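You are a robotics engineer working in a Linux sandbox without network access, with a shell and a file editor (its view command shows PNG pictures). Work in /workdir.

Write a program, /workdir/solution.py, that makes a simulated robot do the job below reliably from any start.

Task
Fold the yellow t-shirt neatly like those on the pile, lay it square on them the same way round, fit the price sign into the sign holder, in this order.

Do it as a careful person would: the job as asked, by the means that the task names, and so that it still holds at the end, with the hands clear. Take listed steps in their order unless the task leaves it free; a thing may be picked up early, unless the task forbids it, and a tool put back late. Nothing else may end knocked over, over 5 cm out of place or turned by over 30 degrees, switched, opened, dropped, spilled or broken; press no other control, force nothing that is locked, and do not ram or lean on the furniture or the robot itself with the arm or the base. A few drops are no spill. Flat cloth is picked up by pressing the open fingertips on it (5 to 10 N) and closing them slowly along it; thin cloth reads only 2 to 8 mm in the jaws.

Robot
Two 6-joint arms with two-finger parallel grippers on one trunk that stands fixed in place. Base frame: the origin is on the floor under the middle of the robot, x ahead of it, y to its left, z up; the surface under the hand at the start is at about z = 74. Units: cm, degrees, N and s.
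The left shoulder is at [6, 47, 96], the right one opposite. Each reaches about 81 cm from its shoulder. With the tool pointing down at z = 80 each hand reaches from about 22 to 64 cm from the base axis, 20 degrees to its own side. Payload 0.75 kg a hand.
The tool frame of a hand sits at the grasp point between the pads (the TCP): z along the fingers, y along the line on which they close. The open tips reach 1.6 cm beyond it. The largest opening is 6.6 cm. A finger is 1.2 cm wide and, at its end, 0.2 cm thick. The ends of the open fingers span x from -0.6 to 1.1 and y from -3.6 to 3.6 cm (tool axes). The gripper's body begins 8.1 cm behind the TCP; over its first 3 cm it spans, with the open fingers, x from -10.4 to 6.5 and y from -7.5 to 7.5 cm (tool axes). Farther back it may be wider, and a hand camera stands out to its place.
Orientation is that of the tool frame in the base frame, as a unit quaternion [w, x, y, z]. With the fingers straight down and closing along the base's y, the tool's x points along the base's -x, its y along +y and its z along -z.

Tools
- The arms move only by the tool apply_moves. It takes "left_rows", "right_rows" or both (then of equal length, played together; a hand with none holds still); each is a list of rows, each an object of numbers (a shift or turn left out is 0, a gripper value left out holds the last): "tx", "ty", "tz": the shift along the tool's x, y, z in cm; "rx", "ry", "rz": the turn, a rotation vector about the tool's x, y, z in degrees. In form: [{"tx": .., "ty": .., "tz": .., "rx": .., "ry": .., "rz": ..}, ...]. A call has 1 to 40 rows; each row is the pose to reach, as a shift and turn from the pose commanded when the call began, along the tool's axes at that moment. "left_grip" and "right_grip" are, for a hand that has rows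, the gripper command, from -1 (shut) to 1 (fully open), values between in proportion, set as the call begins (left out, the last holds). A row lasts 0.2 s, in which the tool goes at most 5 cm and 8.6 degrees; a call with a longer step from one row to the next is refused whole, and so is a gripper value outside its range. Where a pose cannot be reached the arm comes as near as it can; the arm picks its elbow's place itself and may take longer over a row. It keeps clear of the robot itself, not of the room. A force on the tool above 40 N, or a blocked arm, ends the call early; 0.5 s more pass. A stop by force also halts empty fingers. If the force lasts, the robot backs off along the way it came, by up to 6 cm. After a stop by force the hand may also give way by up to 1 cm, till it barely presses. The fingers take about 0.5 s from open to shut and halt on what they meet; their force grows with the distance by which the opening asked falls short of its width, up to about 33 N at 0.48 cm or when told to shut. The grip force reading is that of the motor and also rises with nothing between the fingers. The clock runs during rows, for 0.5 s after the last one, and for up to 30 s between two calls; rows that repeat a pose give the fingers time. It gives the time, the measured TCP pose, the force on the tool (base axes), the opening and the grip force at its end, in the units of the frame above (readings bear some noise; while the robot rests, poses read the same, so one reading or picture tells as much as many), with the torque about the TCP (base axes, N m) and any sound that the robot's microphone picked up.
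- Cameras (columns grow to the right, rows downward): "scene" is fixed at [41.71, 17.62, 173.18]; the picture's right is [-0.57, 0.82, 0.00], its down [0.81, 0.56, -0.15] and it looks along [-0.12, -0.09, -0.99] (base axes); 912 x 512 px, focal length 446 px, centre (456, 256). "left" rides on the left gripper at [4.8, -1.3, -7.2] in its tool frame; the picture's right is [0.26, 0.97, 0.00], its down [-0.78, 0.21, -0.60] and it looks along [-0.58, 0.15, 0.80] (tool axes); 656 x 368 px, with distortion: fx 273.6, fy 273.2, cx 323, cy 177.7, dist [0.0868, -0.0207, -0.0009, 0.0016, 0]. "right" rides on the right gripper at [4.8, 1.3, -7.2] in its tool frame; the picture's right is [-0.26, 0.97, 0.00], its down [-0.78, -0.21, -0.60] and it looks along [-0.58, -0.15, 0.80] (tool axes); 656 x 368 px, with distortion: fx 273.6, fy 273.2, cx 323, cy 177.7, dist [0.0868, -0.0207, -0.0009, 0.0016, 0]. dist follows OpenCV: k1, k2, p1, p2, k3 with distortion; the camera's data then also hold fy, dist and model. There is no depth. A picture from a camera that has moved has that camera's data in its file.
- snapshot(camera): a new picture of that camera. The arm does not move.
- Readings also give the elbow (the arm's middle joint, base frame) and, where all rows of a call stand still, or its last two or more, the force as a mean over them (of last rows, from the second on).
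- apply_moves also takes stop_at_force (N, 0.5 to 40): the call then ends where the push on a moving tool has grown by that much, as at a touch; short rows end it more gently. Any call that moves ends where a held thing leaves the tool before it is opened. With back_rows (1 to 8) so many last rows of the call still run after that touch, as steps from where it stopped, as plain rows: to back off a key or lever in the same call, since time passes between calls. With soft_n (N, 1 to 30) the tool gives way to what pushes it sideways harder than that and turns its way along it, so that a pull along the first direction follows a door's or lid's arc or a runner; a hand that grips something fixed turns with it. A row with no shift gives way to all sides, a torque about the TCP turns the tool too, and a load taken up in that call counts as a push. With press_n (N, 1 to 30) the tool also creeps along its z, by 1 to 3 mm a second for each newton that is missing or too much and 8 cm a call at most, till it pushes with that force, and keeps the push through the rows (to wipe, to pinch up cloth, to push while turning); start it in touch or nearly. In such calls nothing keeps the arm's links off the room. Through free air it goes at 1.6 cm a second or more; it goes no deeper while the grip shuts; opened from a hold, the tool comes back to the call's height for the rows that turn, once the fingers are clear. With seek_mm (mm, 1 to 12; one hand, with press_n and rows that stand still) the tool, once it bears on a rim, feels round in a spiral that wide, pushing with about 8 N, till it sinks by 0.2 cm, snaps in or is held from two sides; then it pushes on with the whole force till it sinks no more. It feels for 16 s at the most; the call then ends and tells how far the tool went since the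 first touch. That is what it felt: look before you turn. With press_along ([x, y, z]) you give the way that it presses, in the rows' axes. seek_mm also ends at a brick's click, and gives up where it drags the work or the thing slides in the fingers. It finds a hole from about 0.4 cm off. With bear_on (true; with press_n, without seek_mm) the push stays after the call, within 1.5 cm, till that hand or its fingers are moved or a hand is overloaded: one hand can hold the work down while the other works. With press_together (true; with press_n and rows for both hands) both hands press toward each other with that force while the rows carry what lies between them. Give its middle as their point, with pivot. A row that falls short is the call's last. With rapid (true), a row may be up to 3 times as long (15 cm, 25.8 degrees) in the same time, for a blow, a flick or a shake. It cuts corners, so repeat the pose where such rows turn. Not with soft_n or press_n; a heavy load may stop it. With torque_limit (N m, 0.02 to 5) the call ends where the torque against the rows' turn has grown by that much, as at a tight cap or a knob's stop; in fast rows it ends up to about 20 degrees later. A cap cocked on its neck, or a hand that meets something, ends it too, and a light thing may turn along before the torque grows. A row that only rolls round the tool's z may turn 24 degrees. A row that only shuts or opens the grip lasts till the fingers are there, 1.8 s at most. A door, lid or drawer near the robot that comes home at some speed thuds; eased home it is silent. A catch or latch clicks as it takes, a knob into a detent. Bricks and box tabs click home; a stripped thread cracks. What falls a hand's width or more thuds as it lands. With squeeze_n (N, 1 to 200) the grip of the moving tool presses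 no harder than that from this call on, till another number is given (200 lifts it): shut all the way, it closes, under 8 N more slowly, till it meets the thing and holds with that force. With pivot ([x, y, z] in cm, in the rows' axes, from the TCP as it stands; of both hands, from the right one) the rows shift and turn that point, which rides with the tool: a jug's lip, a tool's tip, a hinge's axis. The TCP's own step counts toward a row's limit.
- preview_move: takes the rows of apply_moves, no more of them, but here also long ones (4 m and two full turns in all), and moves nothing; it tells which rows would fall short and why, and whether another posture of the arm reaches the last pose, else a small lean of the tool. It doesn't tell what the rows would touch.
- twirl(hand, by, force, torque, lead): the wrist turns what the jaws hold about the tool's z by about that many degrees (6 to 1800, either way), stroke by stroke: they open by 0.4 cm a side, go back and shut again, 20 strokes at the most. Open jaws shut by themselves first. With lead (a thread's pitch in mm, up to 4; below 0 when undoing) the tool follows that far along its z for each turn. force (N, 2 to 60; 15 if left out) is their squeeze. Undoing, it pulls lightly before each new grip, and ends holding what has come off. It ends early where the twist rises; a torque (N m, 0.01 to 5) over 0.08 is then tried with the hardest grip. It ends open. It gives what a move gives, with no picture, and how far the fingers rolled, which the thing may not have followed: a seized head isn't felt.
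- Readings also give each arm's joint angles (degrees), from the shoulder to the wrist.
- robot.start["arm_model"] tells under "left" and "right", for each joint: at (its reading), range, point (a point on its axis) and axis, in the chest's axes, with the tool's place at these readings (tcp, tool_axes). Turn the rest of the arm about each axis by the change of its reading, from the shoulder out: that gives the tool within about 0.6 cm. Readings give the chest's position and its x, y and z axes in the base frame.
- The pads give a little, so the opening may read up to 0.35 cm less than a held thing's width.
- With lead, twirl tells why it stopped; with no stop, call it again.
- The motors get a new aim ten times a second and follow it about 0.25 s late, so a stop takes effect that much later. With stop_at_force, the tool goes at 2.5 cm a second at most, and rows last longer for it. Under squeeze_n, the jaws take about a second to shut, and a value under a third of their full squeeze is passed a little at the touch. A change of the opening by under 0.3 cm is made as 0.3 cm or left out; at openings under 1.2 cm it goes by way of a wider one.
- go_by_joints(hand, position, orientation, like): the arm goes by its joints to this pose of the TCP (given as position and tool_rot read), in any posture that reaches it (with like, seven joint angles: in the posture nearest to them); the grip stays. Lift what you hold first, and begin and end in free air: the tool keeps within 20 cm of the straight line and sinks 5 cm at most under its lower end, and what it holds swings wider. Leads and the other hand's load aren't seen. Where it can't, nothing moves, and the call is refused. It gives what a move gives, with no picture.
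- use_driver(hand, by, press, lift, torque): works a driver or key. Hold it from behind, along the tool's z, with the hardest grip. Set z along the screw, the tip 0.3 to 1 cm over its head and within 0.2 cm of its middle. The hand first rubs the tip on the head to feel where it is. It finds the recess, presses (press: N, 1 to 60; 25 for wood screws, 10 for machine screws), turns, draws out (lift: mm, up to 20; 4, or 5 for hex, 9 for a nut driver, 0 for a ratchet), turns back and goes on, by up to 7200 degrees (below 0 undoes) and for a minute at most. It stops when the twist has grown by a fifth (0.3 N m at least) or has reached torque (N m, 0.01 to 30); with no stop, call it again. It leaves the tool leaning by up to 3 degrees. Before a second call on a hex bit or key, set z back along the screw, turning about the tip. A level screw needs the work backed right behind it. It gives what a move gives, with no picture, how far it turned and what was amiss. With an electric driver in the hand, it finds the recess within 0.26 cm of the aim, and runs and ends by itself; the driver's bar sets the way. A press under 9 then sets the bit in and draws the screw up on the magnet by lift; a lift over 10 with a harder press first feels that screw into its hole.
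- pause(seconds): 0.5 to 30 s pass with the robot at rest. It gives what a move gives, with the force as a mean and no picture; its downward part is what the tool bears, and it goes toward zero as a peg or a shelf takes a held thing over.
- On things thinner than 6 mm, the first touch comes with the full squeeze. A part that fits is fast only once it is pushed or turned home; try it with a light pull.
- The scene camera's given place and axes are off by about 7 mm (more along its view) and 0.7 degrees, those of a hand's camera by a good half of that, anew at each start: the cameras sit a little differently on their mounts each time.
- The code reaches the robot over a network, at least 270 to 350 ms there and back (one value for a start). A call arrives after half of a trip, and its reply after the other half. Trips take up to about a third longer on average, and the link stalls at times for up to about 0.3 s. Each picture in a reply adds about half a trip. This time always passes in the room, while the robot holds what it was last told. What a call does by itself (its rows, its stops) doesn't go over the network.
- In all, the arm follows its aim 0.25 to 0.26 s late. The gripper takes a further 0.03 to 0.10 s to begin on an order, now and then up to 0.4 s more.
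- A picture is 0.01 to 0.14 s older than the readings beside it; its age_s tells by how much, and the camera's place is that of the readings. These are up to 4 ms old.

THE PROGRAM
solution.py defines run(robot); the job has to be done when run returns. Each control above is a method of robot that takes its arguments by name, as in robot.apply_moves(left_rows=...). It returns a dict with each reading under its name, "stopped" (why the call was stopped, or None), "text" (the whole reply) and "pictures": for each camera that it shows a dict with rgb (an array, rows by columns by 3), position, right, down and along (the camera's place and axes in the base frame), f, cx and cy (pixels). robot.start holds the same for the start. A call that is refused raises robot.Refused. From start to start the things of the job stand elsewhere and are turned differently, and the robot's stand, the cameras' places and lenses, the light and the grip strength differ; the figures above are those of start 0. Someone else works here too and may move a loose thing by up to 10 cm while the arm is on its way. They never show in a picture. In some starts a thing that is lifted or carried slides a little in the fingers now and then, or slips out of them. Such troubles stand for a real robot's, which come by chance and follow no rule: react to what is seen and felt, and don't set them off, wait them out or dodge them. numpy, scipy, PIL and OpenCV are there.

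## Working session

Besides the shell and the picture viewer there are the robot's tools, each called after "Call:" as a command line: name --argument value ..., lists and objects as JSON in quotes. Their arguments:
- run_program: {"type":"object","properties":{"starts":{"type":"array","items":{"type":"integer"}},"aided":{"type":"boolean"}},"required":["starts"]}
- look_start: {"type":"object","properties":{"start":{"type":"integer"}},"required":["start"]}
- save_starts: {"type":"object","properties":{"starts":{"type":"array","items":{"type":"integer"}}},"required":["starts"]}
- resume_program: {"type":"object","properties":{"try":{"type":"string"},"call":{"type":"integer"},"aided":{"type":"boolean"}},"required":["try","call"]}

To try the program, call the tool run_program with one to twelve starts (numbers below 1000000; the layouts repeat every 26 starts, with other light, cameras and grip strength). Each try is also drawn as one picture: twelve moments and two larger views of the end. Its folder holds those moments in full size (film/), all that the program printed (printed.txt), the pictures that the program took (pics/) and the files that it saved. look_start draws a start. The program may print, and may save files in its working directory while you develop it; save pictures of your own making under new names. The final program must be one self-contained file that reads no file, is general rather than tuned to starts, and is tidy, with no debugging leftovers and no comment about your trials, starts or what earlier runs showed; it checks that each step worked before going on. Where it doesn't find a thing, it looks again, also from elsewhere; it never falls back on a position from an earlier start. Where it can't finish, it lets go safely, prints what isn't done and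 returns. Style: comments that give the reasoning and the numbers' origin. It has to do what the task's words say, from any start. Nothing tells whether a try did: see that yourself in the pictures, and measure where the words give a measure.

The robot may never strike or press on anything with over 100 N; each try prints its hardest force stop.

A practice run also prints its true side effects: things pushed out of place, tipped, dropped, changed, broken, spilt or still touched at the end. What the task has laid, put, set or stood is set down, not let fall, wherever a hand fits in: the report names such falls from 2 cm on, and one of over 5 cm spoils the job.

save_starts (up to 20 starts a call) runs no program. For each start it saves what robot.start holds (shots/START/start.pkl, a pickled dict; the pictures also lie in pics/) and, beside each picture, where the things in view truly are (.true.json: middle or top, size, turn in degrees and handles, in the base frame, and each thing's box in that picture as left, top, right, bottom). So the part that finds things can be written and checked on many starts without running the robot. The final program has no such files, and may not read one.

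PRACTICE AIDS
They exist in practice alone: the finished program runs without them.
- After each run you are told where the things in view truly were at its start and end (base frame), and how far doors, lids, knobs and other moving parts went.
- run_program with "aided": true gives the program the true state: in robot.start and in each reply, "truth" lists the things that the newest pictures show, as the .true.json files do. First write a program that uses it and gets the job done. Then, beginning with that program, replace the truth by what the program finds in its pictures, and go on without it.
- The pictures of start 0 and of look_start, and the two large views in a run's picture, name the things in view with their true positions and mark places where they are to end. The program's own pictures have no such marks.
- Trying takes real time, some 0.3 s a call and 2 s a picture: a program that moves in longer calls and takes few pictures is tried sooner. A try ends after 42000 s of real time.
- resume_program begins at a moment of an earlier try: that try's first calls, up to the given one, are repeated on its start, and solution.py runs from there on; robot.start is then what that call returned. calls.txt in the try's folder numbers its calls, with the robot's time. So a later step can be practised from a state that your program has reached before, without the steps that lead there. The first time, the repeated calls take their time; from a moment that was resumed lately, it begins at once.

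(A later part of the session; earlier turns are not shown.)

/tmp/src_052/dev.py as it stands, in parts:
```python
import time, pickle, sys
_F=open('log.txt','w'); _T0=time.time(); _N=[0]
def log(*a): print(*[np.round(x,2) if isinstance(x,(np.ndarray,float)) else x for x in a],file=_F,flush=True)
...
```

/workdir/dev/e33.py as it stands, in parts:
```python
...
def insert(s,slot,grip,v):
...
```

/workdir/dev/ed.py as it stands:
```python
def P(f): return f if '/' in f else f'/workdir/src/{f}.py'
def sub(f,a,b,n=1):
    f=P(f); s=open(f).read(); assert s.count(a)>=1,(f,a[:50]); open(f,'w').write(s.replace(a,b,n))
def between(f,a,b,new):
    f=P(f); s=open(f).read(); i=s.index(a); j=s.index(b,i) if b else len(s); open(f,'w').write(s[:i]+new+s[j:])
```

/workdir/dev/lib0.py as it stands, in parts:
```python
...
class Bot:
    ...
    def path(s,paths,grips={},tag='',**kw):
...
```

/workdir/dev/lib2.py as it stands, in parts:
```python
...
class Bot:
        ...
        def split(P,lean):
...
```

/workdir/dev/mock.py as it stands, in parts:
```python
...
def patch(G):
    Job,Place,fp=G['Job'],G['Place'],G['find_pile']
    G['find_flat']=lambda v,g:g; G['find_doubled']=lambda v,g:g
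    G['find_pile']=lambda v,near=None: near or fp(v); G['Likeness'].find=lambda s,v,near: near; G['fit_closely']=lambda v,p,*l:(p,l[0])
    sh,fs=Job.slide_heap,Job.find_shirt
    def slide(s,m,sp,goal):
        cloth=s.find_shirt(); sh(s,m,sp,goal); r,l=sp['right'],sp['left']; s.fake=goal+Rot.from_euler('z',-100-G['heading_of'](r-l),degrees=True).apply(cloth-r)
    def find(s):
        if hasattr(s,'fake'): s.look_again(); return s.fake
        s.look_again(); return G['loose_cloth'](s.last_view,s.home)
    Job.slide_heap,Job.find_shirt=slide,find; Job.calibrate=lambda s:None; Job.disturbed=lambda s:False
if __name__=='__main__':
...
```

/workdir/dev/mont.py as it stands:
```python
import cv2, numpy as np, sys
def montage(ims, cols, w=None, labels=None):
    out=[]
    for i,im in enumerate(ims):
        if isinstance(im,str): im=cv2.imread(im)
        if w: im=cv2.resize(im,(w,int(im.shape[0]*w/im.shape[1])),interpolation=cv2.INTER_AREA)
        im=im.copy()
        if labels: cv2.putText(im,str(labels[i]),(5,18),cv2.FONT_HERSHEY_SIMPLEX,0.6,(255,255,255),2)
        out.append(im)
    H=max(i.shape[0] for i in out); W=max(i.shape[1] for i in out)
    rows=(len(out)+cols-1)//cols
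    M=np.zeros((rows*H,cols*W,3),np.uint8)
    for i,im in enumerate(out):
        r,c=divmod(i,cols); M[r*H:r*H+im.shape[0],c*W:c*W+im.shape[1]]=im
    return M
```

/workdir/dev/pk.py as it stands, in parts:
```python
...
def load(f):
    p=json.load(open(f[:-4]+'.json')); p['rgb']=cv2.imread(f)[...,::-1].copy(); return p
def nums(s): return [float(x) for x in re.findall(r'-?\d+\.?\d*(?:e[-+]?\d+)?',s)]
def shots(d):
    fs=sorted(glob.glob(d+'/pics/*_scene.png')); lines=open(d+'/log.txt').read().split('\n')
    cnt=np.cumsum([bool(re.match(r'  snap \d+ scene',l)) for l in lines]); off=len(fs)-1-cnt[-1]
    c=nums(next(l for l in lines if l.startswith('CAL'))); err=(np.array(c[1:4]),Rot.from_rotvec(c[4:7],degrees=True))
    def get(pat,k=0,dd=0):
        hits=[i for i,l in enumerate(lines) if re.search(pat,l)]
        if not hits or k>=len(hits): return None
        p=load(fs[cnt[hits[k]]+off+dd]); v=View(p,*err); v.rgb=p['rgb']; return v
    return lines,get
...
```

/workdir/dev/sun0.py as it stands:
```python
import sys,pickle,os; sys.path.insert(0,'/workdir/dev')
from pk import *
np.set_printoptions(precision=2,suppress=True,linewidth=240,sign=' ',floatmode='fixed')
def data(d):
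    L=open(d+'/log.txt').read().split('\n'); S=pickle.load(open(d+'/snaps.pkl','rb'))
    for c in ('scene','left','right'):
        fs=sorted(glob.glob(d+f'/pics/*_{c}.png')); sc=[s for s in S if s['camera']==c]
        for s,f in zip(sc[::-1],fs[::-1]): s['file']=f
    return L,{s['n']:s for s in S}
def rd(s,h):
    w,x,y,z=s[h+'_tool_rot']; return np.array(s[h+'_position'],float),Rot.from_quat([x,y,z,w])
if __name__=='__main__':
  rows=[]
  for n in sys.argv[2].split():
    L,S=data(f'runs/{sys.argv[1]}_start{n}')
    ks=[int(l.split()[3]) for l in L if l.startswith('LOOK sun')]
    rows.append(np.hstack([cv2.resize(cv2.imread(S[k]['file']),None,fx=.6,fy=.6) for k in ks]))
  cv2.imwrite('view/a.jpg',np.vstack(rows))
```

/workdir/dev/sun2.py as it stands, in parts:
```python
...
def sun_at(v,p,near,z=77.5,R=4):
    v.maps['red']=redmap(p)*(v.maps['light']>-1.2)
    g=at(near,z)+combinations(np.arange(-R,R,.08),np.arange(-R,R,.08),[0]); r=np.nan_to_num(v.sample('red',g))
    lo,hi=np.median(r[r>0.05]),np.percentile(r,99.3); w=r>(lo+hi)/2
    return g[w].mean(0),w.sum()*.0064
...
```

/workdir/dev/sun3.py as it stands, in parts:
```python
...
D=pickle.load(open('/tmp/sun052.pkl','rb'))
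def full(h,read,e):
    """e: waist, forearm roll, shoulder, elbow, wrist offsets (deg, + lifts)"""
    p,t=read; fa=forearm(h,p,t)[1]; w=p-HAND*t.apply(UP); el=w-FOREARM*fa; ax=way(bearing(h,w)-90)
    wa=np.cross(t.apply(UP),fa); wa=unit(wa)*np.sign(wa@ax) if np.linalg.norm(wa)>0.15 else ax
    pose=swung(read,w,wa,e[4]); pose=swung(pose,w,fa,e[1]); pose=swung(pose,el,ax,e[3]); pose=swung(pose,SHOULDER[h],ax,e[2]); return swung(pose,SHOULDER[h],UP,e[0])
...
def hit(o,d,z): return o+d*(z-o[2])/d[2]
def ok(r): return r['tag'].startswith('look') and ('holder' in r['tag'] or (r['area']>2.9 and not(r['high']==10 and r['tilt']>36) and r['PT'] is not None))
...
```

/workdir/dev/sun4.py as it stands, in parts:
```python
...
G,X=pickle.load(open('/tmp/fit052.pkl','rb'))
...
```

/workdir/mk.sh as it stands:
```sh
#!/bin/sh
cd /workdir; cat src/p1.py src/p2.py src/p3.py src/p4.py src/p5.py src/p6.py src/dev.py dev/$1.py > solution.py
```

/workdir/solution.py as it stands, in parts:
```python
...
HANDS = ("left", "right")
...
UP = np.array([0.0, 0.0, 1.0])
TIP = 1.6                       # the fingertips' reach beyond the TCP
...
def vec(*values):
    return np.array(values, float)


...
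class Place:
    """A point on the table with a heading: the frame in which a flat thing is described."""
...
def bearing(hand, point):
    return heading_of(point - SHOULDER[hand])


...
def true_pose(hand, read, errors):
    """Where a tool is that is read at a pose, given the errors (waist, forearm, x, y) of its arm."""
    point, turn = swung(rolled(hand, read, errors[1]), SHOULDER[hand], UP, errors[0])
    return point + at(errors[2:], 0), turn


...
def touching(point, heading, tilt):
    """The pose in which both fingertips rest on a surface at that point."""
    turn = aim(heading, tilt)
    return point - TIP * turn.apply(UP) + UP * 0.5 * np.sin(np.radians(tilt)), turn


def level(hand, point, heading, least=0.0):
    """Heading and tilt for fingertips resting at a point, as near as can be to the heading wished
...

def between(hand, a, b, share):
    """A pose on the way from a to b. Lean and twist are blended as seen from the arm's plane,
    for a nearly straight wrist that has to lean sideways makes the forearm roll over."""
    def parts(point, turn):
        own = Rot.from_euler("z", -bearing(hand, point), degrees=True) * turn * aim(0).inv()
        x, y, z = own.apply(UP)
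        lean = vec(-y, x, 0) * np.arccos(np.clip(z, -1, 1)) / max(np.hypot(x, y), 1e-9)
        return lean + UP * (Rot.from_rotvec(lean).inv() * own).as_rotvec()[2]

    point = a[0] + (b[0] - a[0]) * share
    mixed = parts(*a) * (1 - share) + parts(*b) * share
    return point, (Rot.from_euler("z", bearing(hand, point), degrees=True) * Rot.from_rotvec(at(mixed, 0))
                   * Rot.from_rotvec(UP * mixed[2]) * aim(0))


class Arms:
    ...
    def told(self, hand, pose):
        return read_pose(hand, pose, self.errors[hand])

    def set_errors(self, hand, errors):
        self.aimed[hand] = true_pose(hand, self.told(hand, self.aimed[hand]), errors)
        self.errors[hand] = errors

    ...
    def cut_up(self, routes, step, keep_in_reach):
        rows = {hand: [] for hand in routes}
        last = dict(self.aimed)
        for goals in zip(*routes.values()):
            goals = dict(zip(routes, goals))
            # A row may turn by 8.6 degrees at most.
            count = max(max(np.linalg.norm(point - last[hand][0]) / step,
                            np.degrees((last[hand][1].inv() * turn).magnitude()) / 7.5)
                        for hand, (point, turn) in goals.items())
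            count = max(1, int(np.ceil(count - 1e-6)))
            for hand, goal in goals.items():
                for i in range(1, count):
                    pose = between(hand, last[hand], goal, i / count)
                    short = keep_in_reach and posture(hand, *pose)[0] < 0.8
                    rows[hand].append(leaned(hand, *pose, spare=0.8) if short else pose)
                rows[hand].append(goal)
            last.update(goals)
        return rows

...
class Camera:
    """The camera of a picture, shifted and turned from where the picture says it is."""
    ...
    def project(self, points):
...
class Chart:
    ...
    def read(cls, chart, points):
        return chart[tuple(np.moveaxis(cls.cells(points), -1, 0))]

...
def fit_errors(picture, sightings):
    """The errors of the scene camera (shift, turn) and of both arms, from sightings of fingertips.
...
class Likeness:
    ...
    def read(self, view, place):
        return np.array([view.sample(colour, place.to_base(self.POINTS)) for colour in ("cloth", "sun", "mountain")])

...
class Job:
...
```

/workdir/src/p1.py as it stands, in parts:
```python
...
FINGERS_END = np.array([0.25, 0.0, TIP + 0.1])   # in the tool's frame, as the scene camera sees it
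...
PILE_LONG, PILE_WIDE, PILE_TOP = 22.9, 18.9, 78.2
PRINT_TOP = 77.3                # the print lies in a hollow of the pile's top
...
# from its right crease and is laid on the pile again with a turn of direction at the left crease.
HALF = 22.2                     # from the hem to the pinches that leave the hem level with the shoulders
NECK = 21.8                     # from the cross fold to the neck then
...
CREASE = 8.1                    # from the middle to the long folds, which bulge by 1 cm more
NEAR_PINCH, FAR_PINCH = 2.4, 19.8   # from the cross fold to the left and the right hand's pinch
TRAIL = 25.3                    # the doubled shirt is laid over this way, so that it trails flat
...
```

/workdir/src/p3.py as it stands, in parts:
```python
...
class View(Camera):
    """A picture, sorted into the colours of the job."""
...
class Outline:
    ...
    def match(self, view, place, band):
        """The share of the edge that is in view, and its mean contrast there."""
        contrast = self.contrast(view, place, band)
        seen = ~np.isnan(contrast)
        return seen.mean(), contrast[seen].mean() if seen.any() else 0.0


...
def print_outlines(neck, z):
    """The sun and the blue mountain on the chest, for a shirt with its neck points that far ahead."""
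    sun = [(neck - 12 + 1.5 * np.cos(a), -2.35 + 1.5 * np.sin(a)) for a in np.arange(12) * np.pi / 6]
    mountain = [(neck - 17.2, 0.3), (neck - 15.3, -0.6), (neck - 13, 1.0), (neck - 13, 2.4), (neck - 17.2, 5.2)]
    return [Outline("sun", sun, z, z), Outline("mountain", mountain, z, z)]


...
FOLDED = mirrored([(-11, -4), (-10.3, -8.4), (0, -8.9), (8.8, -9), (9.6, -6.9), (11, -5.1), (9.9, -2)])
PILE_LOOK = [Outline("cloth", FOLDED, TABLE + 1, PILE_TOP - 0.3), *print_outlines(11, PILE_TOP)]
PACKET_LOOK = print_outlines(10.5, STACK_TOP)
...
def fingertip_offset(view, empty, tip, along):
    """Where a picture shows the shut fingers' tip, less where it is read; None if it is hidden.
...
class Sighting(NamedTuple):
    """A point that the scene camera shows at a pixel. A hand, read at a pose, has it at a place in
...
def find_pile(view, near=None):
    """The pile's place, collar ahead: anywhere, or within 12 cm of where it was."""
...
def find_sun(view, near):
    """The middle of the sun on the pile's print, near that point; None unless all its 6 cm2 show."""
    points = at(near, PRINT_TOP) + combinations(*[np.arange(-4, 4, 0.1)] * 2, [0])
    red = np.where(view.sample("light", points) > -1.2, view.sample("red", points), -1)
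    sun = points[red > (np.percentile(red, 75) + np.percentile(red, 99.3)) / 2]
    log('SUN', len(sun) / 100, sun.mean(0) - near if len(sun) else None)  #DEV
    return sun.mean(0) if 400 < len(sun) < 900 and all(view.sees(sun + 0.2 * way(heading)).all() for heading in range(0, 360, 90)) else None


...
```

```bash
cd /workdir && python3 - <<'E'
import sys; sys.path.insert(0,'dev')
from ed import *
sub('p2','''            # A row may turn by 8.6 degrees at most.
            count = max(max(np.linalg.norm(point - last[hand][0]) / step,
                            np.degrees((last[hand][1].inv() * turn).magnitude()) / 7.5)
                        for hand, (point, turn) in goals.items())
''','''            # As the robot reads it, a row may go 5 cm and turn by 8.6 degrees at most.
            count = max(max(*move_size(last[hand], goal) / (step, 7.5),
                            *move_size(self.told(hand, last[hand]), self.told(hand, goal)) / (4.9, 8.4))
                        for hand, goal in goals.items())
''')
sub('p2','''def between(hand, a, b''','''def move_size(a, b):
    return vec(np.linalg.norm(b[0] - a[0]), np.degrees((a[1].inv() * b[1]).magnitude()))


def between(hand, a, b''')
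sub('/workdir/dev/mock.py',"Job.calibrate=lambda s:None;","Job.calibrate=lambda s:[s.arms.set_errors(h,np.array([-2.3,1.6,-2.5,7,4.4])*k*float(os.environ.get('ERR',0))) for h,k in(('left',1),('right',-.7))]; Job.adjust=lambda s,x:None;")
sub('/workdir/dev/pk.py',"c=nums(next(l for l in lines if l.startswith('CAL')))","c=nums([l for l in lines if l.startswith('CAL')][-1])")
sub('/workdir/src/dev.py',"_F=open(","np.set_printoptions(linewidth=400,suppress=True); _F=open(")
E
cat > dev/sun5.py <<'E'
import sys,time; sys.path.insert(0,'/workdir/dev')
from sun4 import *
import pk
OLD={'log':lambda *a:None}; exec(open('/tmp/old/p123.py').read(),OLD)
def Qg(d,camerr,tp):
    cam=Camera(d['pic'],*camerr); c0=Camera(d['pic']); P=Place(*d['PT'])
    def ce(p): px=c0.project(p); return (hit(cam.position,np.array([*((px-cam.centre)/cam.focal),1])@cam.axes,p[2])-p)
    def te(h,pt,tilt): r=touching(pt,bearing(h,pt),tilt); p,t=tp(h,r); return p+TIP*t.apply(UP)-r[0]-TIP*r[1].apply(UP)
    hem=Place(vec(d['HT'][0]-3,max(P.origin[1]+30,26),0),-10); o=[]
    for h,s in(('left',1),('right',-1)):
        p=hem(22,14*s,75); o.append((ce(hem(0,0,74))-te(h,p,level(h,p,bearing(h,p))[1]))[:2])
    for h,s,ti in(('left',-8.7,45),('right',8.7,35)):
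        p=P(s,-4.7,79); o.append(ce(P(-2,4,79))-te(h,p,level(h,p,bearing(h,p),ti)[1]))
    return np.concatenate(o)
for z in (77.2,77.4):
  pk.PRINT_TOP=z; A=[];B=[];C=[]
  for n,d in D.items():
    x=X[n]; EE=dict(zip(HANDS,x[6:].reshape(2,5))); qt=Qg(d,(x[:3],Rot.from_rotvec(x[3:6],degrees=True)),lambda h,r:full(h,r,EE[h]))
    S=[Sighting(h,read,px,FINGERS_END) for (h,read,px,q,j),bg in zip(d['sight'],d['bg']) if bg<.1]
    ce,e=fit_errors(d['pic'],S); C.append(Qg(d,ce,lambda h,r:true_pose(h,r,e[h]))-qt)
    c0=Camera(d['pic']); s0=Place(*d['PT'])(*G[:3])
    S+=[Sighting(r['hand'],r['read'],d['sunpx']+c0.project(Place(*r['PT'])(*G[:3]))-c0.project(s0),r['lens'],r['ray']) for r in d['R'] if r['tag']=='look sun' and r['high']==4 and ok(r)]
    t=time.time(); ce,e=fit_errors(d['pic'],S); t=time.time()-t; A.append(Qg(d,ce,lambda h,r:true_pose(h,r,e[h]))-qt)
    c=d['cal']; E0={'left':np.array(c[7:11]),'right':np.array(c[11:15])}; B.append(Qg(d,(np.array(c[1:4]),Rot.from_rotvec(c[4:7],degrees=True)),lambda h,r:OLD['true_pose'](h,r,E0[h]))-qt)
    if z==77.4: print('%2d'%(n%26),'old',B[-1],'new',A[-1],'%.1fs'%t)
  for k,M in (('old',B),('S',C),('new',A)): print(z,k,np.mean(M,0),np.std(M,0))
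E
python3 dev/sun5.py; ./mk.sh e31; python3 dev/lint.py solution.py; for e in 0 1 -1; do rm -f /tmp/mock/log.txt; ERR=$e python3 dev/mock.py 19 4 | cut -c1-300; done
```

```text
77.2 old [ 0.34 -0.11  0.19  0.18  0.30 -0.17  0.34  0.22  0.17  0.25] [ 0.66  0.57  0.27  0.41  0.36  0.48  0.44  0.32  0.32  0.34]
77.2 S [ 0.32  0.04  0.26  0.27  0.25 -0.07  0.26  0.30  0.21  0.27] [ 0.30  0.54  0.22  0.52  0.26  0.42  0.33  0.23  0.45  0.35]
77.2 new [ 0.12  0.07  0.11  0.09  0.15 -0.00  0.16  0.08  0.06  0.16] [ 0.24  0.28  0.16  0.21  0.11  0.07  0.08  0.06  0.12  0.14]
 1 old [ 1.64 -1.13  0.26  0.01  0.79 -0.96  1.32  0.32  0.20  0.29] new [ 0.09  0.08  0.35 -0.03 -0.18  0.11  0.18  0.00 -0.10  0.00] 0.1s
 2 old [-0.14  0.18  0.11 -0.30  0.40 -0.01 -0.08 -0.02 -0.42 -0.14] new [ 0.08  0.31  0.16 -0.11  0.27  0.09 -0.05 -0.01 -0.19  0.05] 0.1s
 4 old [ 0.29  0.60  0.38  0.59  0.32  0.38  0.07  0.12  0.44  0.62] new [ 0.31  0.79  0.18  0.50  0.06  0.06  0.07 -0.13 -0.04  0.24] 0.2s
 5 old [ 0.18 -0.07  0.47  0.75  0.14 -0.10  0.20  0.78  0.69  0.76] new [-0.13 -0.13 -0.17  0.09  0.14  0.04 -0.05  0.02  0.18  0.05] 0.1s
 8 old [ 0.27 -0.93 -0.26 -0.51  0.87 -0.73  0.79  0.28 -0.17 -0.23] new [-0.45 -0.23 -0.14 -0.37  0.12  0.03  0.03  0.04 -0.16 -0.21] 0.1s
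10 old [-0.42  0.21 -0.02  0.52 -0.23  0.00 -0.02  0.09  0.28  0.27] new [-0.04  0.21  0.12  0.20 -0.03  0.05  0.02  0.04  0.05 -0.06] 0.1s
12 old [ 0.42  0.14  0.21  0.55  0.09  0.02  0.27  0.29  0.55  0.47] new [ 0.26  0.37  0.12  0.17  0.21  0.18 -0.00  0.04  0.16  0.08] 0.1s
16 old [-0.07  0.62  0.13  0.35  0.31  0.55 -0.17  0.23  0.27 -0.08] new [-0.09  0.09  0.15  0.05  0.12  0.03  0.01  0.14 -0.07 -0.08] 0.1s
18 old [ 0.55 -0.19  0.32 -0.03  0.47 -0.21  0.50  0.23  0.01  0.26] new [ 0.04 -0.03  0.11 -0.05  0.01  0.09  0.03 -0.04 -0.01  0.06] 0.1s
19 old [-0.78  0.51 -0.14  0.13 -0.39  0.45 -0.15 -0.51  0.06 -0.27] new [-0.38  0.04 -0.22 -0.14  0.10  0.05 -0.00 -0.08 -0.14  0.03] 0.1s
23 old [ 0.88 -0.72  0.03 -0.39  0.66 -0.65  0.69  0.12 -0.25  0.40] new [ 0.26 -0.35 -0.04 -0.13  0.20 -0.20  0.38 -0.05  0.03  0.35] 0.1s
25 old [ 1.32 -0.52  0.79  0.50  0.11 -0.75  0.64  0.71  0.34  0.67] new [ 0.31  0.05  0.25  0.12 -0.04  0.07  0.01  0.01  0.14  0.04] 0.1s
77.4 old [ 0.34 -0.11  0.19  0.18  0.30 -0.17  0.34  0.22  0.17  0.25] [ 0.66  0.57  0.27  0.41  0.36  0.48  0.44  0.32  0.32  0.34]
77.4 S [ 0.32  0.04  0.26  0.27  0.25 -0.07  0.26  0.30  0.21  0.27] [ 0.30  0.54  0.22  0.52  0.26  0.42  0.33  0.23  0.45  0.35]
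77.4 new [ 0.02  0.10  0.07  0.02  0.08  0.05  0.05  0.00 -0.01  0.05] [ 0.24  0.29  0.17  0.21  0.12  0.08  0.11  0.07  0.12  0.14]
unused top set() unused methods set()
run unused set() undefined {'traceback'}
cheat unused {'cloth'} undefined set()
keep unused {'s'} undefined set()
longest 316 lines 2122
Not done: folding the t-shirt onto the pile; the shirt does not lie neatly folded and square on the pile.
Not done: fitting the price sign; the sign does not go into the slot.
19 ok 637.5 ['GAP 120 0.9 4 7']
Not done: folding the t-shirt onto the pile; the folded shirt's print is not to be seen.
Not done: fitting the price sign; the sign does not go into the slot.
4 ok 717.6 []
Not done: folding the t-shirt onto the pile; the shirt does not lie neatly folded and square on the pile.
Not done: fitting the price sign; the sign does not go into the slot.
19 ok 637.3 ['GAP 120 0.8 4 7']
Not done: folding the t-shirt onto the pile; the folded shirt's print is not to be seen.
Not done: fitting the price sign; the sign does not go into the slot.
4 ok 717.6 []
Not done: folding the t-shirt onto the pile; the shirt does not lie neatly folded and square on the pile.
Not done: fitting the price sign; the sign does not go into the slot.
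19 ok 637.5 ['GAP 120 0.9 4 7']
Not done: folding the t-shirt onto the pile; the folded shirt's print is not to be seen.
Not done: fitting the price sign; the sign does not go into the slot.
4 ok 717.4 []
```

```bash
cd /workdir && python3 - <<'E'
import sys; sys.path.insert(0,'dev')
from ed import *
sub('p1','HALF = 22.2 ','HALF = 22.4 '); sub('p1','NEAR_PINCH, FAR_PINCH = 2.4, 19.8','NEAR_PINCH, FAR_PINCH = 2.6, 19.9')
sub('p3','*print_outlines(11, PILE_TOP)]','*print_outlines(11, PRINT_TOP)]')
E
cat > dev/sun6.py <<'E'
import sys; sys.path.insert(0,'/workdir/dev')
from sun2 import *
import pk
D=pickle.load(open('/tmp/sun052.pkl','rb'))
for n,d in D.items():
    L,S=data(f'runs/052_start{n}'); c=d['cal']; err=(np.array(c[1:4]),Rot.from_rotvec(c[4:7],degrees=True))
    q=nums(next(l for l in L if l.startswith('PILEAT'))); P=Place(vec(q[1],q[2],0),q[4]); ps=load(S[int(q[0])]['file']); sv=View(ps,*err); o=[]
    pk.log=lambda *a:o.append('%.1f'%a[1]) if a[0]=='SUN' else None
    s=find_sun(sv,P(-1,-2.35)); o.append(None if s is None else (s-sun_at(sv,ps,P(-1,-2.35),PRINT_TOP)[0])[:2])
    for r in d['R']:
        if r['tag']=='look sun' and r['high']==4:
            p=load(S[r['n']]['file']); v=View(p); a=sun_at(v,p,s,PRINT_TOP,5)[0]; b=find_sun(v,a+vec(1,-1,0)); o.append(None if b is None else (b-a)[:2])
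    ic=next(i for i,l in enumerate(L) if l.startswith('CAL')); ks=[int(l.split()[1]) for l in L[:ic] if re.match(r'  snap \d+ scene',l)]; empty=View(load(S[ks[0]]['file'])); cnt=0
    for k in ks[1:]:
        v=View(load(S[k]['file']))
        for h in HANDS: p,t=rd(S[k],h); cnt+=fingertip_offset(v,empty,p+t.apply(FINGERS_END),t.apply(UP)) is not None
    P2=find_pile(sv,P)
    print(n,cnt,sum(np.array(d['bg'])<.1),*o,'pile',(P2.origin-P.origin)[:2])
E
python3 dev/sun6.py
```

```text
235 6 6 5.3 [-0.01 -0.01] 3.5 None 5.4 [ 0.01  0.01] 5.5 [-0.00  0.01] pile [ 0.01 -0.01]
210 7 7 5.9 [-0.01  0.01] 7.3 [-0.01  0.00] 6.6 [-0.00 -0.00] 7.2 [-0.01  0.01] pile [ 0.10 -0.11]
212 6 6 5.3 [-0.01  0.00] 6.9 [-0.01  0.00] 6.4 [-0.00  0.00] 6.0 [-0.00  0.00] pile [ 0.04 -0.02]
213 7 7 5.9 [-0.01 -0.01] 6.2 [-0.00  0.00] 5.8 [-0.01 -0.01] 4.2 [ 0.00 -0.00] pile [-0.01 -0.10]
242 7 6 5.5 [ 0.00  0.01] 4.5 [-0.00 -0.00] 5.8 [-0.00  0.01] 6.6 [-0.01 -0.01] pile [ 0.01 -0.02]
244 7 7 5.7 [-0.00 -0.00] 6.5 [-0.01  0.01] 6.2 [-0.01  0.00] 6.3 [-0.00 -0.01] pile [-0.04 -0.01]
246 8 8 5.7 [ 0.01  0.01] 6.0 [-0.00  0.01] 6.1 [-0.00 -0.00] 6.0 [ 0.00 -0.00] pile [ 0.20 -0.12]
302 8 7 5.5 [ 0.01 -0.01] 10.7 None 7.1 [ 0.00 -0.00] 7.9 [-0.01 -0.00] pile [ 0.05 -0.04]
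304 8 8 5.8 [ 0.01 -0.01] 5.1 [-0.00  0.01] 6.5 [-0.00  0.00] 6.5 [ 0.00  0.00] pile [ 0.06  0.04]
305 6 6 5.9 [-0.00  0.00] 7.8 [-0.00  0.01] 5.5 [ 0.01 -0.01] 6.7 [-0.01  0.01] pile [-0.03  0.01]
231 8 8 6.0 [-0.00 -0.00] 4.2 [-0.00  0.02] 5.9 [-0.00  0.01] 5.7 [ 0.00 -0.01] pile [ 0.01 -0.04]
233 7 7 5.8 [ 0.00 -0.01] 3.6 None 5.9 [ 0.00  0.00] 5.0 [ 0.01  0.01] pile [ 0.12 -0.01]
```

```bash
cd /workdir && python3 - <<'E'
import sys; sys.path.insert(0,'dev')
from ed import *
sub('p3','400 < len(sun) < 900','300 < len(sun) < 1200')
E
./mk.sh e31; python3 dev/lint.py solution.py | tail -1; cp -r src /tmp/src_053
```

```text
longest 316 lines 2122
```

Call:
run_program --starts '[235,233,302,305,304,242,231,212,246,249,210,244]' --aided true

```text
start 235: the program ran to its end; ended at 410 s after 235 calls; force stops 0; side effects: none; picture: runs/053_start235/film.png
truly, at the start (base frame, cm): yellow t-shirt middle [54.6, 22.5, 77.2], its own corners (two of the hem, then the upper outer ends) [[46.5, 24.6, 74.2], [53.6, 23.4, 74.2], [54.7, 11.1, 74.1], [52.5, 31.6, 74.1]], the middle of its top edge [60.6, 17.0, 74.5], 19% lying open; price sign middle [40.5, -13.0, 76.5], turned -100.0 degrees; sign holder top [38.5, -4.0, 74.6], turned -90.0 degrees; folded yellow t-shirt middle [57.2, -1.8, 77.1], turned -76.0 degrees; folded yellow t-shirt middle [57.1, -0.9, 75.0], turned -78.0 degrees; lacquer tin middle [46.0, -31.0, 77.1], turned 0.0 degrees; lacquer tin middle [47.0, -41.0, 77.1], turned 0.0 degrees
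truly, at the end (base frame, cm): yellow t-shirt middle [53.4, -3.8, 79.3], its own corners (two of the hem, then the upper outer ends) [[62.9, 0.1, 78.3], [64.8, -8.1, 78.3], [53.6, -0.6, 79.1], [54.4, -4.4, 78.8]], the middle of its top edge [63.4, -2.9, 78.8], 30% lying open; price sign middle [38.6, -4.0, 77.1], turned -90.0 degrees; lacquer tin middle [45.5, -51.0, 77.1], turned 0.0 degrees; lacquer tin middle [47.0, -41.0, 77.1], turned 0.0 degrees
Done: the t-shirt lies folded on the pile, and the price sign is in its holder.

start 233: the program ran to its end; ended at 557 s after 297 calls; force stops 0; side effects: none; picture: runs/053_start233/film.png
truly, at the start (base frame, cm): yellow t-shirt middle [57.1, 24.5, 77.2], its own corners (two of the hem, then the upper outer ends) [[48.9, 25.7, 74.2], [56.0, 25.3, 74.2], [58.5, 13.2, 74.1], [54.0, 33.3, 74.1]], the middle of its top edge [63.7, 19.8, 74.5], 19% lying open; price sign middle [46.6, -17.8, 76.5], turned -70.0 degrees; sign holder top [43.5, -4.0, 74.6], turned -90.0 degrees; folded yellow t-shirt middle [64.4, -1.7, 77.1], turned -67.0 degrees; lacquer tin middle [51.0, -31.0, 77.1], turned 0.0 degrees; folded yellow t-shirt middle [64.1, -1.5, 75.0], turned -70.0 degrees
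truly, at the end (base frame, cm): yellow t-shirt middle [59.6, -0.7, 79.3], its own corners (two of the hem, then the upper outer ends) [[68.3, 0.8, 78.3], [69.7, -7.4, 78.8], [61.6, 2.5, 79.1], [62.3, -3.1, 78.3]], the middle of its top edge [70.4, -1.2, 78.9], 29% lying open; price sign middle [43.6, -4.0, 77.1], turned -90.0 degrees; sign holder top [43.5, -4.0, 74.6], turned -90.0 degrees; lacquer tin middle [50.5, -51.0, 77.1], turned 0.0 degrees; striped napkin middle [55.9, 66.3, 76.5], its own corners [[48.1, 67.8, 74.1], [52.1, 60.0, 74.2], [51.5, 57.2, 74.1], [66.1, 70.6, 75.0]], 19% lying open; lacquer tin middle [52.0, -41.0, 77.1], turned 0.0 degrees
Done: the t-shirt lies folded on the pile, and the price sign is in its holder.

start 302: the program ran to its end; ended at 402 s after 218 calls; force stops 0; side effects: none; picture: runs/053_start302/film.png
truly, at the start (base frame, cm): yellow t-shirt middle [57.1, 33.7, 77.2], its own corners (two of the hem, then the upper outer ends) [[49.6, 30.0, 74.2], [55.8, 33.7, 74.2], [64.6, 25.2, 74.1], [49.5, 39.1, 74.1]], the middle of its top edge [65.2, 33.5, 74.5], 19% lying open; price sign middle [32.4, -7.5, 76.5], turned -120.0 degrees; sign holder top [33.5, 1.0, 74.6], turned -90.0 degrees; folded yellow t-shirt middle [56.0, -2.8, 77.1], turned -91.0 degrees; lacquer tin middle [41.0, -26.0, 77.1], turned 0.0 degrees; folded yellow t-shirt middle [55.9, -2.7, 75.0], turned -94.0 degrees; lacquer tin middle [42.0, -36.0, 77.1], turned 0.0 degrees; striped napkin middle [45.9, 71.3, 76.5], its own corners [[38.1, 72.8, 74.1], [42.1, 65.0, 74.2], [41.5, 62.2, 74.1], [56.1, 75.6, 75.0]], 19% lying open
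truly, at the end (base frame, cm): yellow t-shirt middle [53.3, -5.5, 79.6], its own corners (two of the hem, then the upper outer ends) [[63.7, -2.9, 78.3], [61.8, -6.7, 78.5], [56.2, -0.9, 79.8], [56.9, -8.9, 78.2]], the middle of its top edge [64.5, -7.1, 78.6], 27% lying open; price sign middle [33.4, 1.0, 77.1], turned -91.0 degrees; sign holder top [33.5, 1.0, 74.6], turned -90.0 degrees; striped napkin middle [45.9, 71.3, 76.5], its own corners [[38.1, 72.8, 74.1], [42.1, 65.0, 74.2], [41.5, 62.2, 74.1], [56.1, 75.6, 75.0]], 19% lying open; lacquer tin middle [40.5, -46.0, 77.1], turned 0.0 degrees; lacquer tin middle [42.0, -36.0, 77.1], turned 0.0 degrees
Done: the t-shirt lies folded on the pile, and the price sign is in its holder.

start 305: the program ran to its end; ended at 390 s after 220 calls; force stops 0; side effects: none; picture: runs/053_start305/film.png
truly, at the start (base frame, cm): yellow t-shirt middle [60.5, 17.1, 77.2], its own corners (two of the hem, then the upper outer ends) [[52.3, 16.2, 74.2], [59.3, 17.6, 74.2], [64.7, 6.5, 74.1], [55.3, 24.9, 74.1]], the middle of its top edge [68.1, 14.2, 74.5], 19% lying open; price sign middle [34.6, -15.6, 76.5], turned -66.0 degrees; sign holder top [38.5, -14.0, 74.6], turned -90.0 degrees; folded yellow t-shirt middle [57.4, -16.0, 77.1], turned -83.0 degrees; folded yellow t-shirt middle [57.5, -15.3, 75.0], turned -86.0 degrees; lacquer tin middle [46.0, -41.0, 77.1], turned 0.0 degrees
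truly, at the end (base frame, cm): yellow t-shirt middle [54.1, -15.3, 79.9], its own corners (two of the hem, then the upper outer ends) [[61.6, -19.8, 78.3], [63.2, -18.6, 78.3], [57.0, -11.6, 79.6], [57.2, -16.6, 78.8]], the middle of its top edge [65.1, -16.1, 78.6], 24% lying open; price sign middle [38.6, -13.9, 77.1], turned -90.0 degrees; sign holder top [38.5, -14.0, 74.6], turned -90.0 degrees; lacquer tin middle [45.5, -61.0, 77.1], turned 0.0 degrees; lacquer tin middle [47.0, -51.0, 77.1], turned 0.0 degrees; striped napkin middle [50.9, 56.3, 76.5], its own corners [[43.1, 57.8, 74.1], [47.0, 50.0, 74.2], [46.5, 47.2, 74.1], [61.1, 60.6, 75.0]], 19% lying open; lacquer tin middle [46.0, -41.0, 77.1], turned 0.0 degrees
Done: the t-shirt lies folded on the pile, and the price sign is in its holder.

start 304: the program ran to its end; ended at 544 s after 292 calls; force stops 0; side effects: none; picture: runs/053_start304/film.png
truly, at the start (base frame, cm): yellow t-shirt middle [56.0, 39.6, 77.2], its own corners (two of the hem, then the upper outer ends) [[47.8, 38.0, 74.2], [54.7, 40.0, 74.2], [61.0, 29.4, 74.1], [50.0, 46.9, 74.1]], the middle of its top edge [63.8, 37.3, 74.5], 19% lying open; price sign middle [50.3, -12.3, 76.5], turned -67.0 degrees; sign holder top [43.5, 1.0, 74.6], turned -90.0 degrees; lacquer tin middle [51.0, -26.0, 77.1], turned 0.0 degrees
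truly, at the end (base frame, cm): yellow t-shirt middle [65.9, 6.1, 79.1], its own corners (two of the hem, then the upper outer ends) [[73.8, 4.5, 78.3], [75.4, -2.9, 78.3], [68.4, 9.2, 79.1], [68.8, 3.0, 78.3]], the middle of its top edge [75.5, 2.6, 78.8], 29% lying open; price sign middle [43.6, 1.0, 77.1], turned -91.0 degrees; lacquer tin middle [50.5, -46.0, 77.1], turned 0.0 degrees; striped napkin middle [55.9, 71.3, 76.5], its own corners [[48.1, 72.8, 74.1], [52.1, 65.0, 74.2], [51.5, 62.2, 74.1], [66.1, 75.6, 75.0]], 19% lying open
Done: the t-shirt lies folded on the pile, and the price sign is in its holder.

start 242: the program ran to its end; ended at 398 s after 218 calls; force stops 0; side effects: none; picture: runs/053_start242/film.png
truly, at the start (base frame, cm): yellow t-shirt middle [55.2, 25.8, 77.2], its own corners (two of the hem, then the upper outer ends) [[47.1, 23.6, 74.2], [53.9, 26.1, 74.2], [60.9, 15.9, 74.1], [48.8, 32.7, 74.1]], the middle of its top edge [63.1, 24.0, 74.5], 19% lying open; price sign middle [31.2, -22.5, 76.5], turned -103.0 degrees; sign holder top [33.5, -14.0, 74.6], turned -90.0 degrees; folded yellow t-shirt middle [50.3, -16.3, 77.1], turned -74.0 degrees; folded yellow t-shirt middle [50.1, -15.5, 75.0], turned -77.0 degrees; lacquer tin middle [41.0, -41.0, 77.1], turned 0.0 degrees
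truly, at the end (base frame, cm): yellow t-shirt middle [48.6, -14.0, 79.6], its own corners (two of the hem, then the upper outer ends) [[56.1, -14.4, 78.3], [59.9, -16.0, 78.3], [51.1, -9.3, 79.6], [49.1, -17.1, 78.3]], the middle of its top edge [59.8, -12.4, 78.9], 27% lying open; price sign middle [33.5, -13.9, 77.1], turned -90.0 degrees; sign holder top [33.5, -14.0, 74.6], turned -90.0 degrees; lacquer tin middle [40.5, -61.0, 77.1], turned 0.0 degrees; lacquer tin middle [42.0, -51.0, 77.1], turned 0.0 degrees; striped napkin middle [45.9, 56.3, 76.5], its own corners [[38.0, 57.8, 74.1], [42.0, 50.0, 74.2], [41.5, 47.3, 74.1], [56.0, 60.6, 75.0]], 19% lying open; lacquer tin middle [41.0, -41.0, 77.1], turned 0.0 degrees
Done: the t-shirt lies folded on the pile, and the price sign is in its holder.

start 231: the program ran to its end; ended at 520 s after 285 calls; force stops 0; side effects: none; picture: runs/053_start231/film.png
truly, at the start (base frame, cm): yellow t-shirt middle [57.9, 29.6, 77.2], its own corners (two of the hem, then the upper outer ends) [[49.6, 29.2, 74.2], [56.7, 30.2, 74.2], [61.4, 18.8, 74.1], [53.1, 37.7, 74.1]], the middle of its top edge [65.3, 26.2, 74.5], 19% lying open; price sign middle [46.4, -18.3, 76.5], turned -68.0 degrees; sign holder top [43.5, -9.0, 74.6], turned -90.0 degrees; lacquer tin middle [51.0, -36.0, 77.1], turned 0.0 degrees; folded yellow t-shirt middle [65.8, -10.1, 77.1], turned -83.0 degrees; folded yellow t-shirt middle [65.9, -9.3, 75.0], turned -86.0 degrees
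truly, at the end (base frame, cm): yellow t-shirt middle [60.4, -8.6, 79.3], its own corners (two of the hem, then the upper outer ends) [[66.8, -9.6, 78.3], [68.9, -17.8, 78.4], [63.4, -7.8, 79.8], [61.9, -12.2, 78.4]], the middle of its top edge [71.3, -10.0, 78.6], 28% lying open; price sign middle [43.5, -9.0, 77.1], turned -91.0 degrees; sign holder top [43.5, -9.0, 74.6], turned -90.0 degrees; lacquer tin middle [50.5, -56.0, 77.1], turned 0.0 degrees; lacquer tin middle [52.0, -46.0, 77.1], turned 0.0 degrees; striped napkin middle [55.9, 61.3, 76.5], its own corners [[48.0, 62.8, 74.1], [52.0, 55.0, 74.2], [51.5, 52.3, 74.1], [66.0, 65.6, 75.0]], 19% lying open
Not done: folding the t-shirt onto the pile; the shirt does not lie neatly folded and square on the pile.

start 212: the program ran to its end; ended at 590 s after 315 calls; force stops 0; side effects: none; picture: runs/053_start212/film.png
truly, at the start (base frame, cm): yellow t-shirt middle [59.2, 42.2, 77.2], its own corners (two of the hem, then the upper outer ends) [[51.2, 40.0, 74.2], [57.9, 42.4, 74.2], [64.9, 32.3, 74.1], [52.9, 49.0, 74.1]], the middle of its top edge [67.2, 40.4, 74.5], 19% lying open; price sign middle [39.5, -7.9, 76.5], turned -74.0 degrees; sign holder top [38.5, 6.0, 74.6], turned -90.0 degrees; lacquer tin middle [46.0, -21.0, 77.1], turned 0.0 degrees; lacquer tin middle [47.0, -31.0, 77.1], turned 0.0 degrees; folded yellow t-shirt middle [66.2, 11.4, 77.1], turned -86.0 degrees; folded yellow t-shirt middle [66.3, 12.0, 75.0], turned -89.0 degrees
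truly, at the end (base frame, cm): yellow t-shirt middle [64.6, 10.1, 79.7], its own corners (two of the hem, then the upper outer ends) [[75.8, 12.2, 78.3], [72.2, 9.3, 78.7], [67.7, 14.7, 80.4], [66.5, 6.6, 78.8]], the middle of its top edge [75.5, 9.0, 78.6], 27% lying open; price sign middle [38.5, 6.1, 77.1], turned -91.0 degrees; sign holder top [38.5, 6.0, 74.6], turned -90.0 degrees; lacquer tin middle [45.5, -41.0, 77.1], turned 0.0 degrees
Done: the t-shirt lies folded on the pile, and the price sign is in its holder.

start 246: the program ran to its end; ended at 427 s after 241 calls; force stops 0; side effects: none; picture: runs/053_start246/film.png
truly, at the start (base frame, cm): yellow t-shirt middle [57.2, 28.2, 77.2], its own corners (two of the hem, then the upper outer ends) [[49.0, 27.2, 74.2], [56.0, 28.6, 74.2], [61.5, 17.6, 74.1], [51.9, 35.9, 74.1]], the middle of its top edge [64.8, 25.3, 74.5], 19% lying open; price sign middle [41.8, -19.0, 76.5], turned -71.0 degrees; sign holder top [33.5, -9.0, 74.6], turned -90.0 degrees; folded yellow t-shirt middle [62.5, -2.7, 77.1], turned -68.0 degrees; folded yellow t-shirt middle [62.2, -2.5, 75.0], turned -70.0 degrees; lacquer tin middle [41.0, -36.0, 77.1], turned 0.0 degrees
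truly, at the end (base frame, cm): yellow t-shirt middle [58.9, -4.0, 79.7], its own corners (two of the hem, then the upper outer ends) [[67.8, -0.9, 78.3], [67.2, -3.0, 78.5], [61.8, -2.1, 80.7], [60.4, -4.1, 78.4]], the middle of its top edge [69.8, -2.5, 78.5], 28% lying open; price sign middle [33.6, -9.0, 77.1], turned -90.0 degrees; sign holder top [33.5, -9.0, 74.6], turned -90.0 degrees; lacquer tin middle [40.5, -56.0, 77.1], turned 0.0 degrees; lacquer tin middle [42.0, -46.0, 77.1], turned 0.0 degrees; lacquer tin middle [41.0, -36.0, 77.1], turned 0.0 degrees
Done: the t-shirt lies folded on the pile, and the price sign is in its holder.

start 249: the program ran to its end; ended at 414 s after 216 calls; force stops 1, the hardest at 40 N; side effects: none; picture: runs/053_start249/film.png
truly, at the start (base frame, cm): yellow t-shirt middle [53.2, 30.0, 77.2], its own corners (two of the hem, then the upper outer ends) [[45.1, 32.1, 74.2], [52.2, 30.9, 74.2], [53.3, 18.6, 74.1], [51.0, 39.1, 74.1]], the middle of its top edge [59.2, 24.6, 74.5], 19% lying open; price sign middle [52.0, -11.2, 76.5], turned -58.0 degrees; sign holder top [38.5, 1.0, 74.6], turned -90.0 degrees; lacquer tin middle [46.0, -26.0, 77.1], turned 0.0 degrees; lacquer tin middle [47.0, -36.0, 77.1], turned 0.0 degrees
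truly, at the end (base frame, cm): yellow t-shirt middle [58.8, 28.3, 75.2], its own corners (two of the hem, then the upper outer ends) [[49.1, 45.0, 74.2], [32.7, 22.4, 75.0], [59.4, 21.5, 75.1], [77.2, 35.2, 74.1]], the middle of its top edge [69.1, 23.0, 75.9], 62% lying open; price sign middle [38.4, 1.1, 77.1], turned -90.0 degrees; sign holder top [38.5, 1.0, 74.6], turned -90.0 degrees; lacquer tin middle [45.5, -46.0, 77.1], turned 0.0 degrees; lacquer tin middle [47.0, -36.0, 77.1], turned 0.0 degrees
Not done: folding the t-shirt onto the pile; the shirt does not lie spread out.

start 210: the program ran to its end; ended at 584 s after 318 calls; force stops 0; side effects: none; picture: runs/053_start210/film.png
truly, at the start (base frame, cm): yellow t-shirt middle [53.9, 14.6, 77.2], its own corners (two of the hem, then the upper outer ends) [[45.9, 12.1, 74.2], [52.5, 14.8, 74.2], [60.0, 5.0, 74.1], [47.2, 21.2, 74.1]], the middle of its top edge [61.9, 13.2, 74.5], 19% lying open; price sign middle [37.7, -30.6, 76.5], turned -76.0 degrees; sign holder top [33.5, -19.0, 74.6], turned -90.0 degrees; folded yellow t-shirt middle [55.6, -19.7, 77.1], turned -88.0 degrees; folded yellow t-shirt middle [55.5, -19.4, 75.0], turned -91.0 degrees; lacquer tin middle [41.0, -46.0, 77.1], turned 0.0 degrees
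truly, at the end (base frame, cm): yellow t-shirt middle [51.3, -20.3, 79.3], its own corners (two of the hem, then the upper outer ends) [[61.5, -20.4, 78.3], [61.3, -25.6, 78.3], [53.7, -17.2, 79.6], [51.2, -24.1, 78.3]], the middle of its top edge [61.0, -22.9, 78.8], 28% lying open; price sign middle [33.5, -18.9, 77.1], turned -90.0 degrees; lacquer tin middle [40.5, -66.0, 77.1], turned 0.0 degrees; lacquer tin middle [42.0, -56.0, 77.1], turned 0.0 degrees; lacquer tin middle [41.0, -46.0, 77.1], turned 0.0 degrees; striped napkin middle [45.9, 51.3, 76.5], its own corners [[38.1, 52.8, 74.1], [42.0, 45.0, 74.2], [41.5, 42.2, 74.1], [56.1, 55.6, 75.0]], 19% lying open
Done: the t-shirt lies folded on the pile, and the price sign is in its holder.

start 244: the program ran to its end; ended at 381 s after 213 calls; force stops 0; side effects: none; picture: runs/053_start244/film.png
truly, at the start (base frame, cm): yellow t-shirt middle [62.5, 32.0, 77.2], its own corners (two of the hem, then the upper outer ends) [[54.5, 29.6, 74.2], [61.1, 32.2, 74.2], [68.5, 22.3, 74.1], [55.9, 38.7, 74.1]], the middle of its top edge [70.5, 30.5, 74.5], 19% lying open; price sign middle [38.0, -10.9, 76.5], turned -93.0 degrees; sign holder top [38.5, -4.0, 74.6], turned -90.0 degrees; folded yellow t-shirt middle [55.5, -2.1, 77.1], turned -68.0 degrees; folded yellow t-shirt middle [55.2, -1.8, 75.0], turned -70.0 degrees; lacquer tin middle [46.0, -31.0, 77.1], turned 0.0 degrees; lacquer tin middle [47.0, -41.0, 77.1], turned 0.0 degrees; striped napkin middle [50.9, 66.3, 76.5], its own corners [[43.0, 67.8, 74.1], [47.0, 60.0, 74.2], [46.5, 57.3, 74.1], [61.0, 70.6, 75.0]], 19% lying open
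truly, at the end (base frame, cm): yellow t-shirt middle [52.7, 0.5, 79.5], its own corners (two of the hem, then the upper outer ends) [[62.4, 3.1, 78.3], [64.0, -2.0, 78.6], [53.2, 5.5, 79.0], [54.3, -3.0, 78.9]], the middle of its top edge [62.3, 3.3, 79.3], 26% lying open; price sign middle [38.4, -3.9, 77.1], turned -90.0 degrees; sign holder top [38.5, -4.0, 74.6], turned -90.0 degrees; lacquer tin middle [45.5, -51.0, 77.1], turned 0.0 degrees; striped napkin middle [50.9, 66.3, 76.5], its own corners [[43.0, 67.8, 74.1], [47.0, 60.0, 74.2], [46.5, 57.3, 74.1], [61.0, 70.6, 75.0]], 19% lying open; lacquer tin middle [47.0, -41.0, 77.1], turned 0.0 degrees
Done: the t-shirt lies folded on the pile, and the price sign is in its holder.
```

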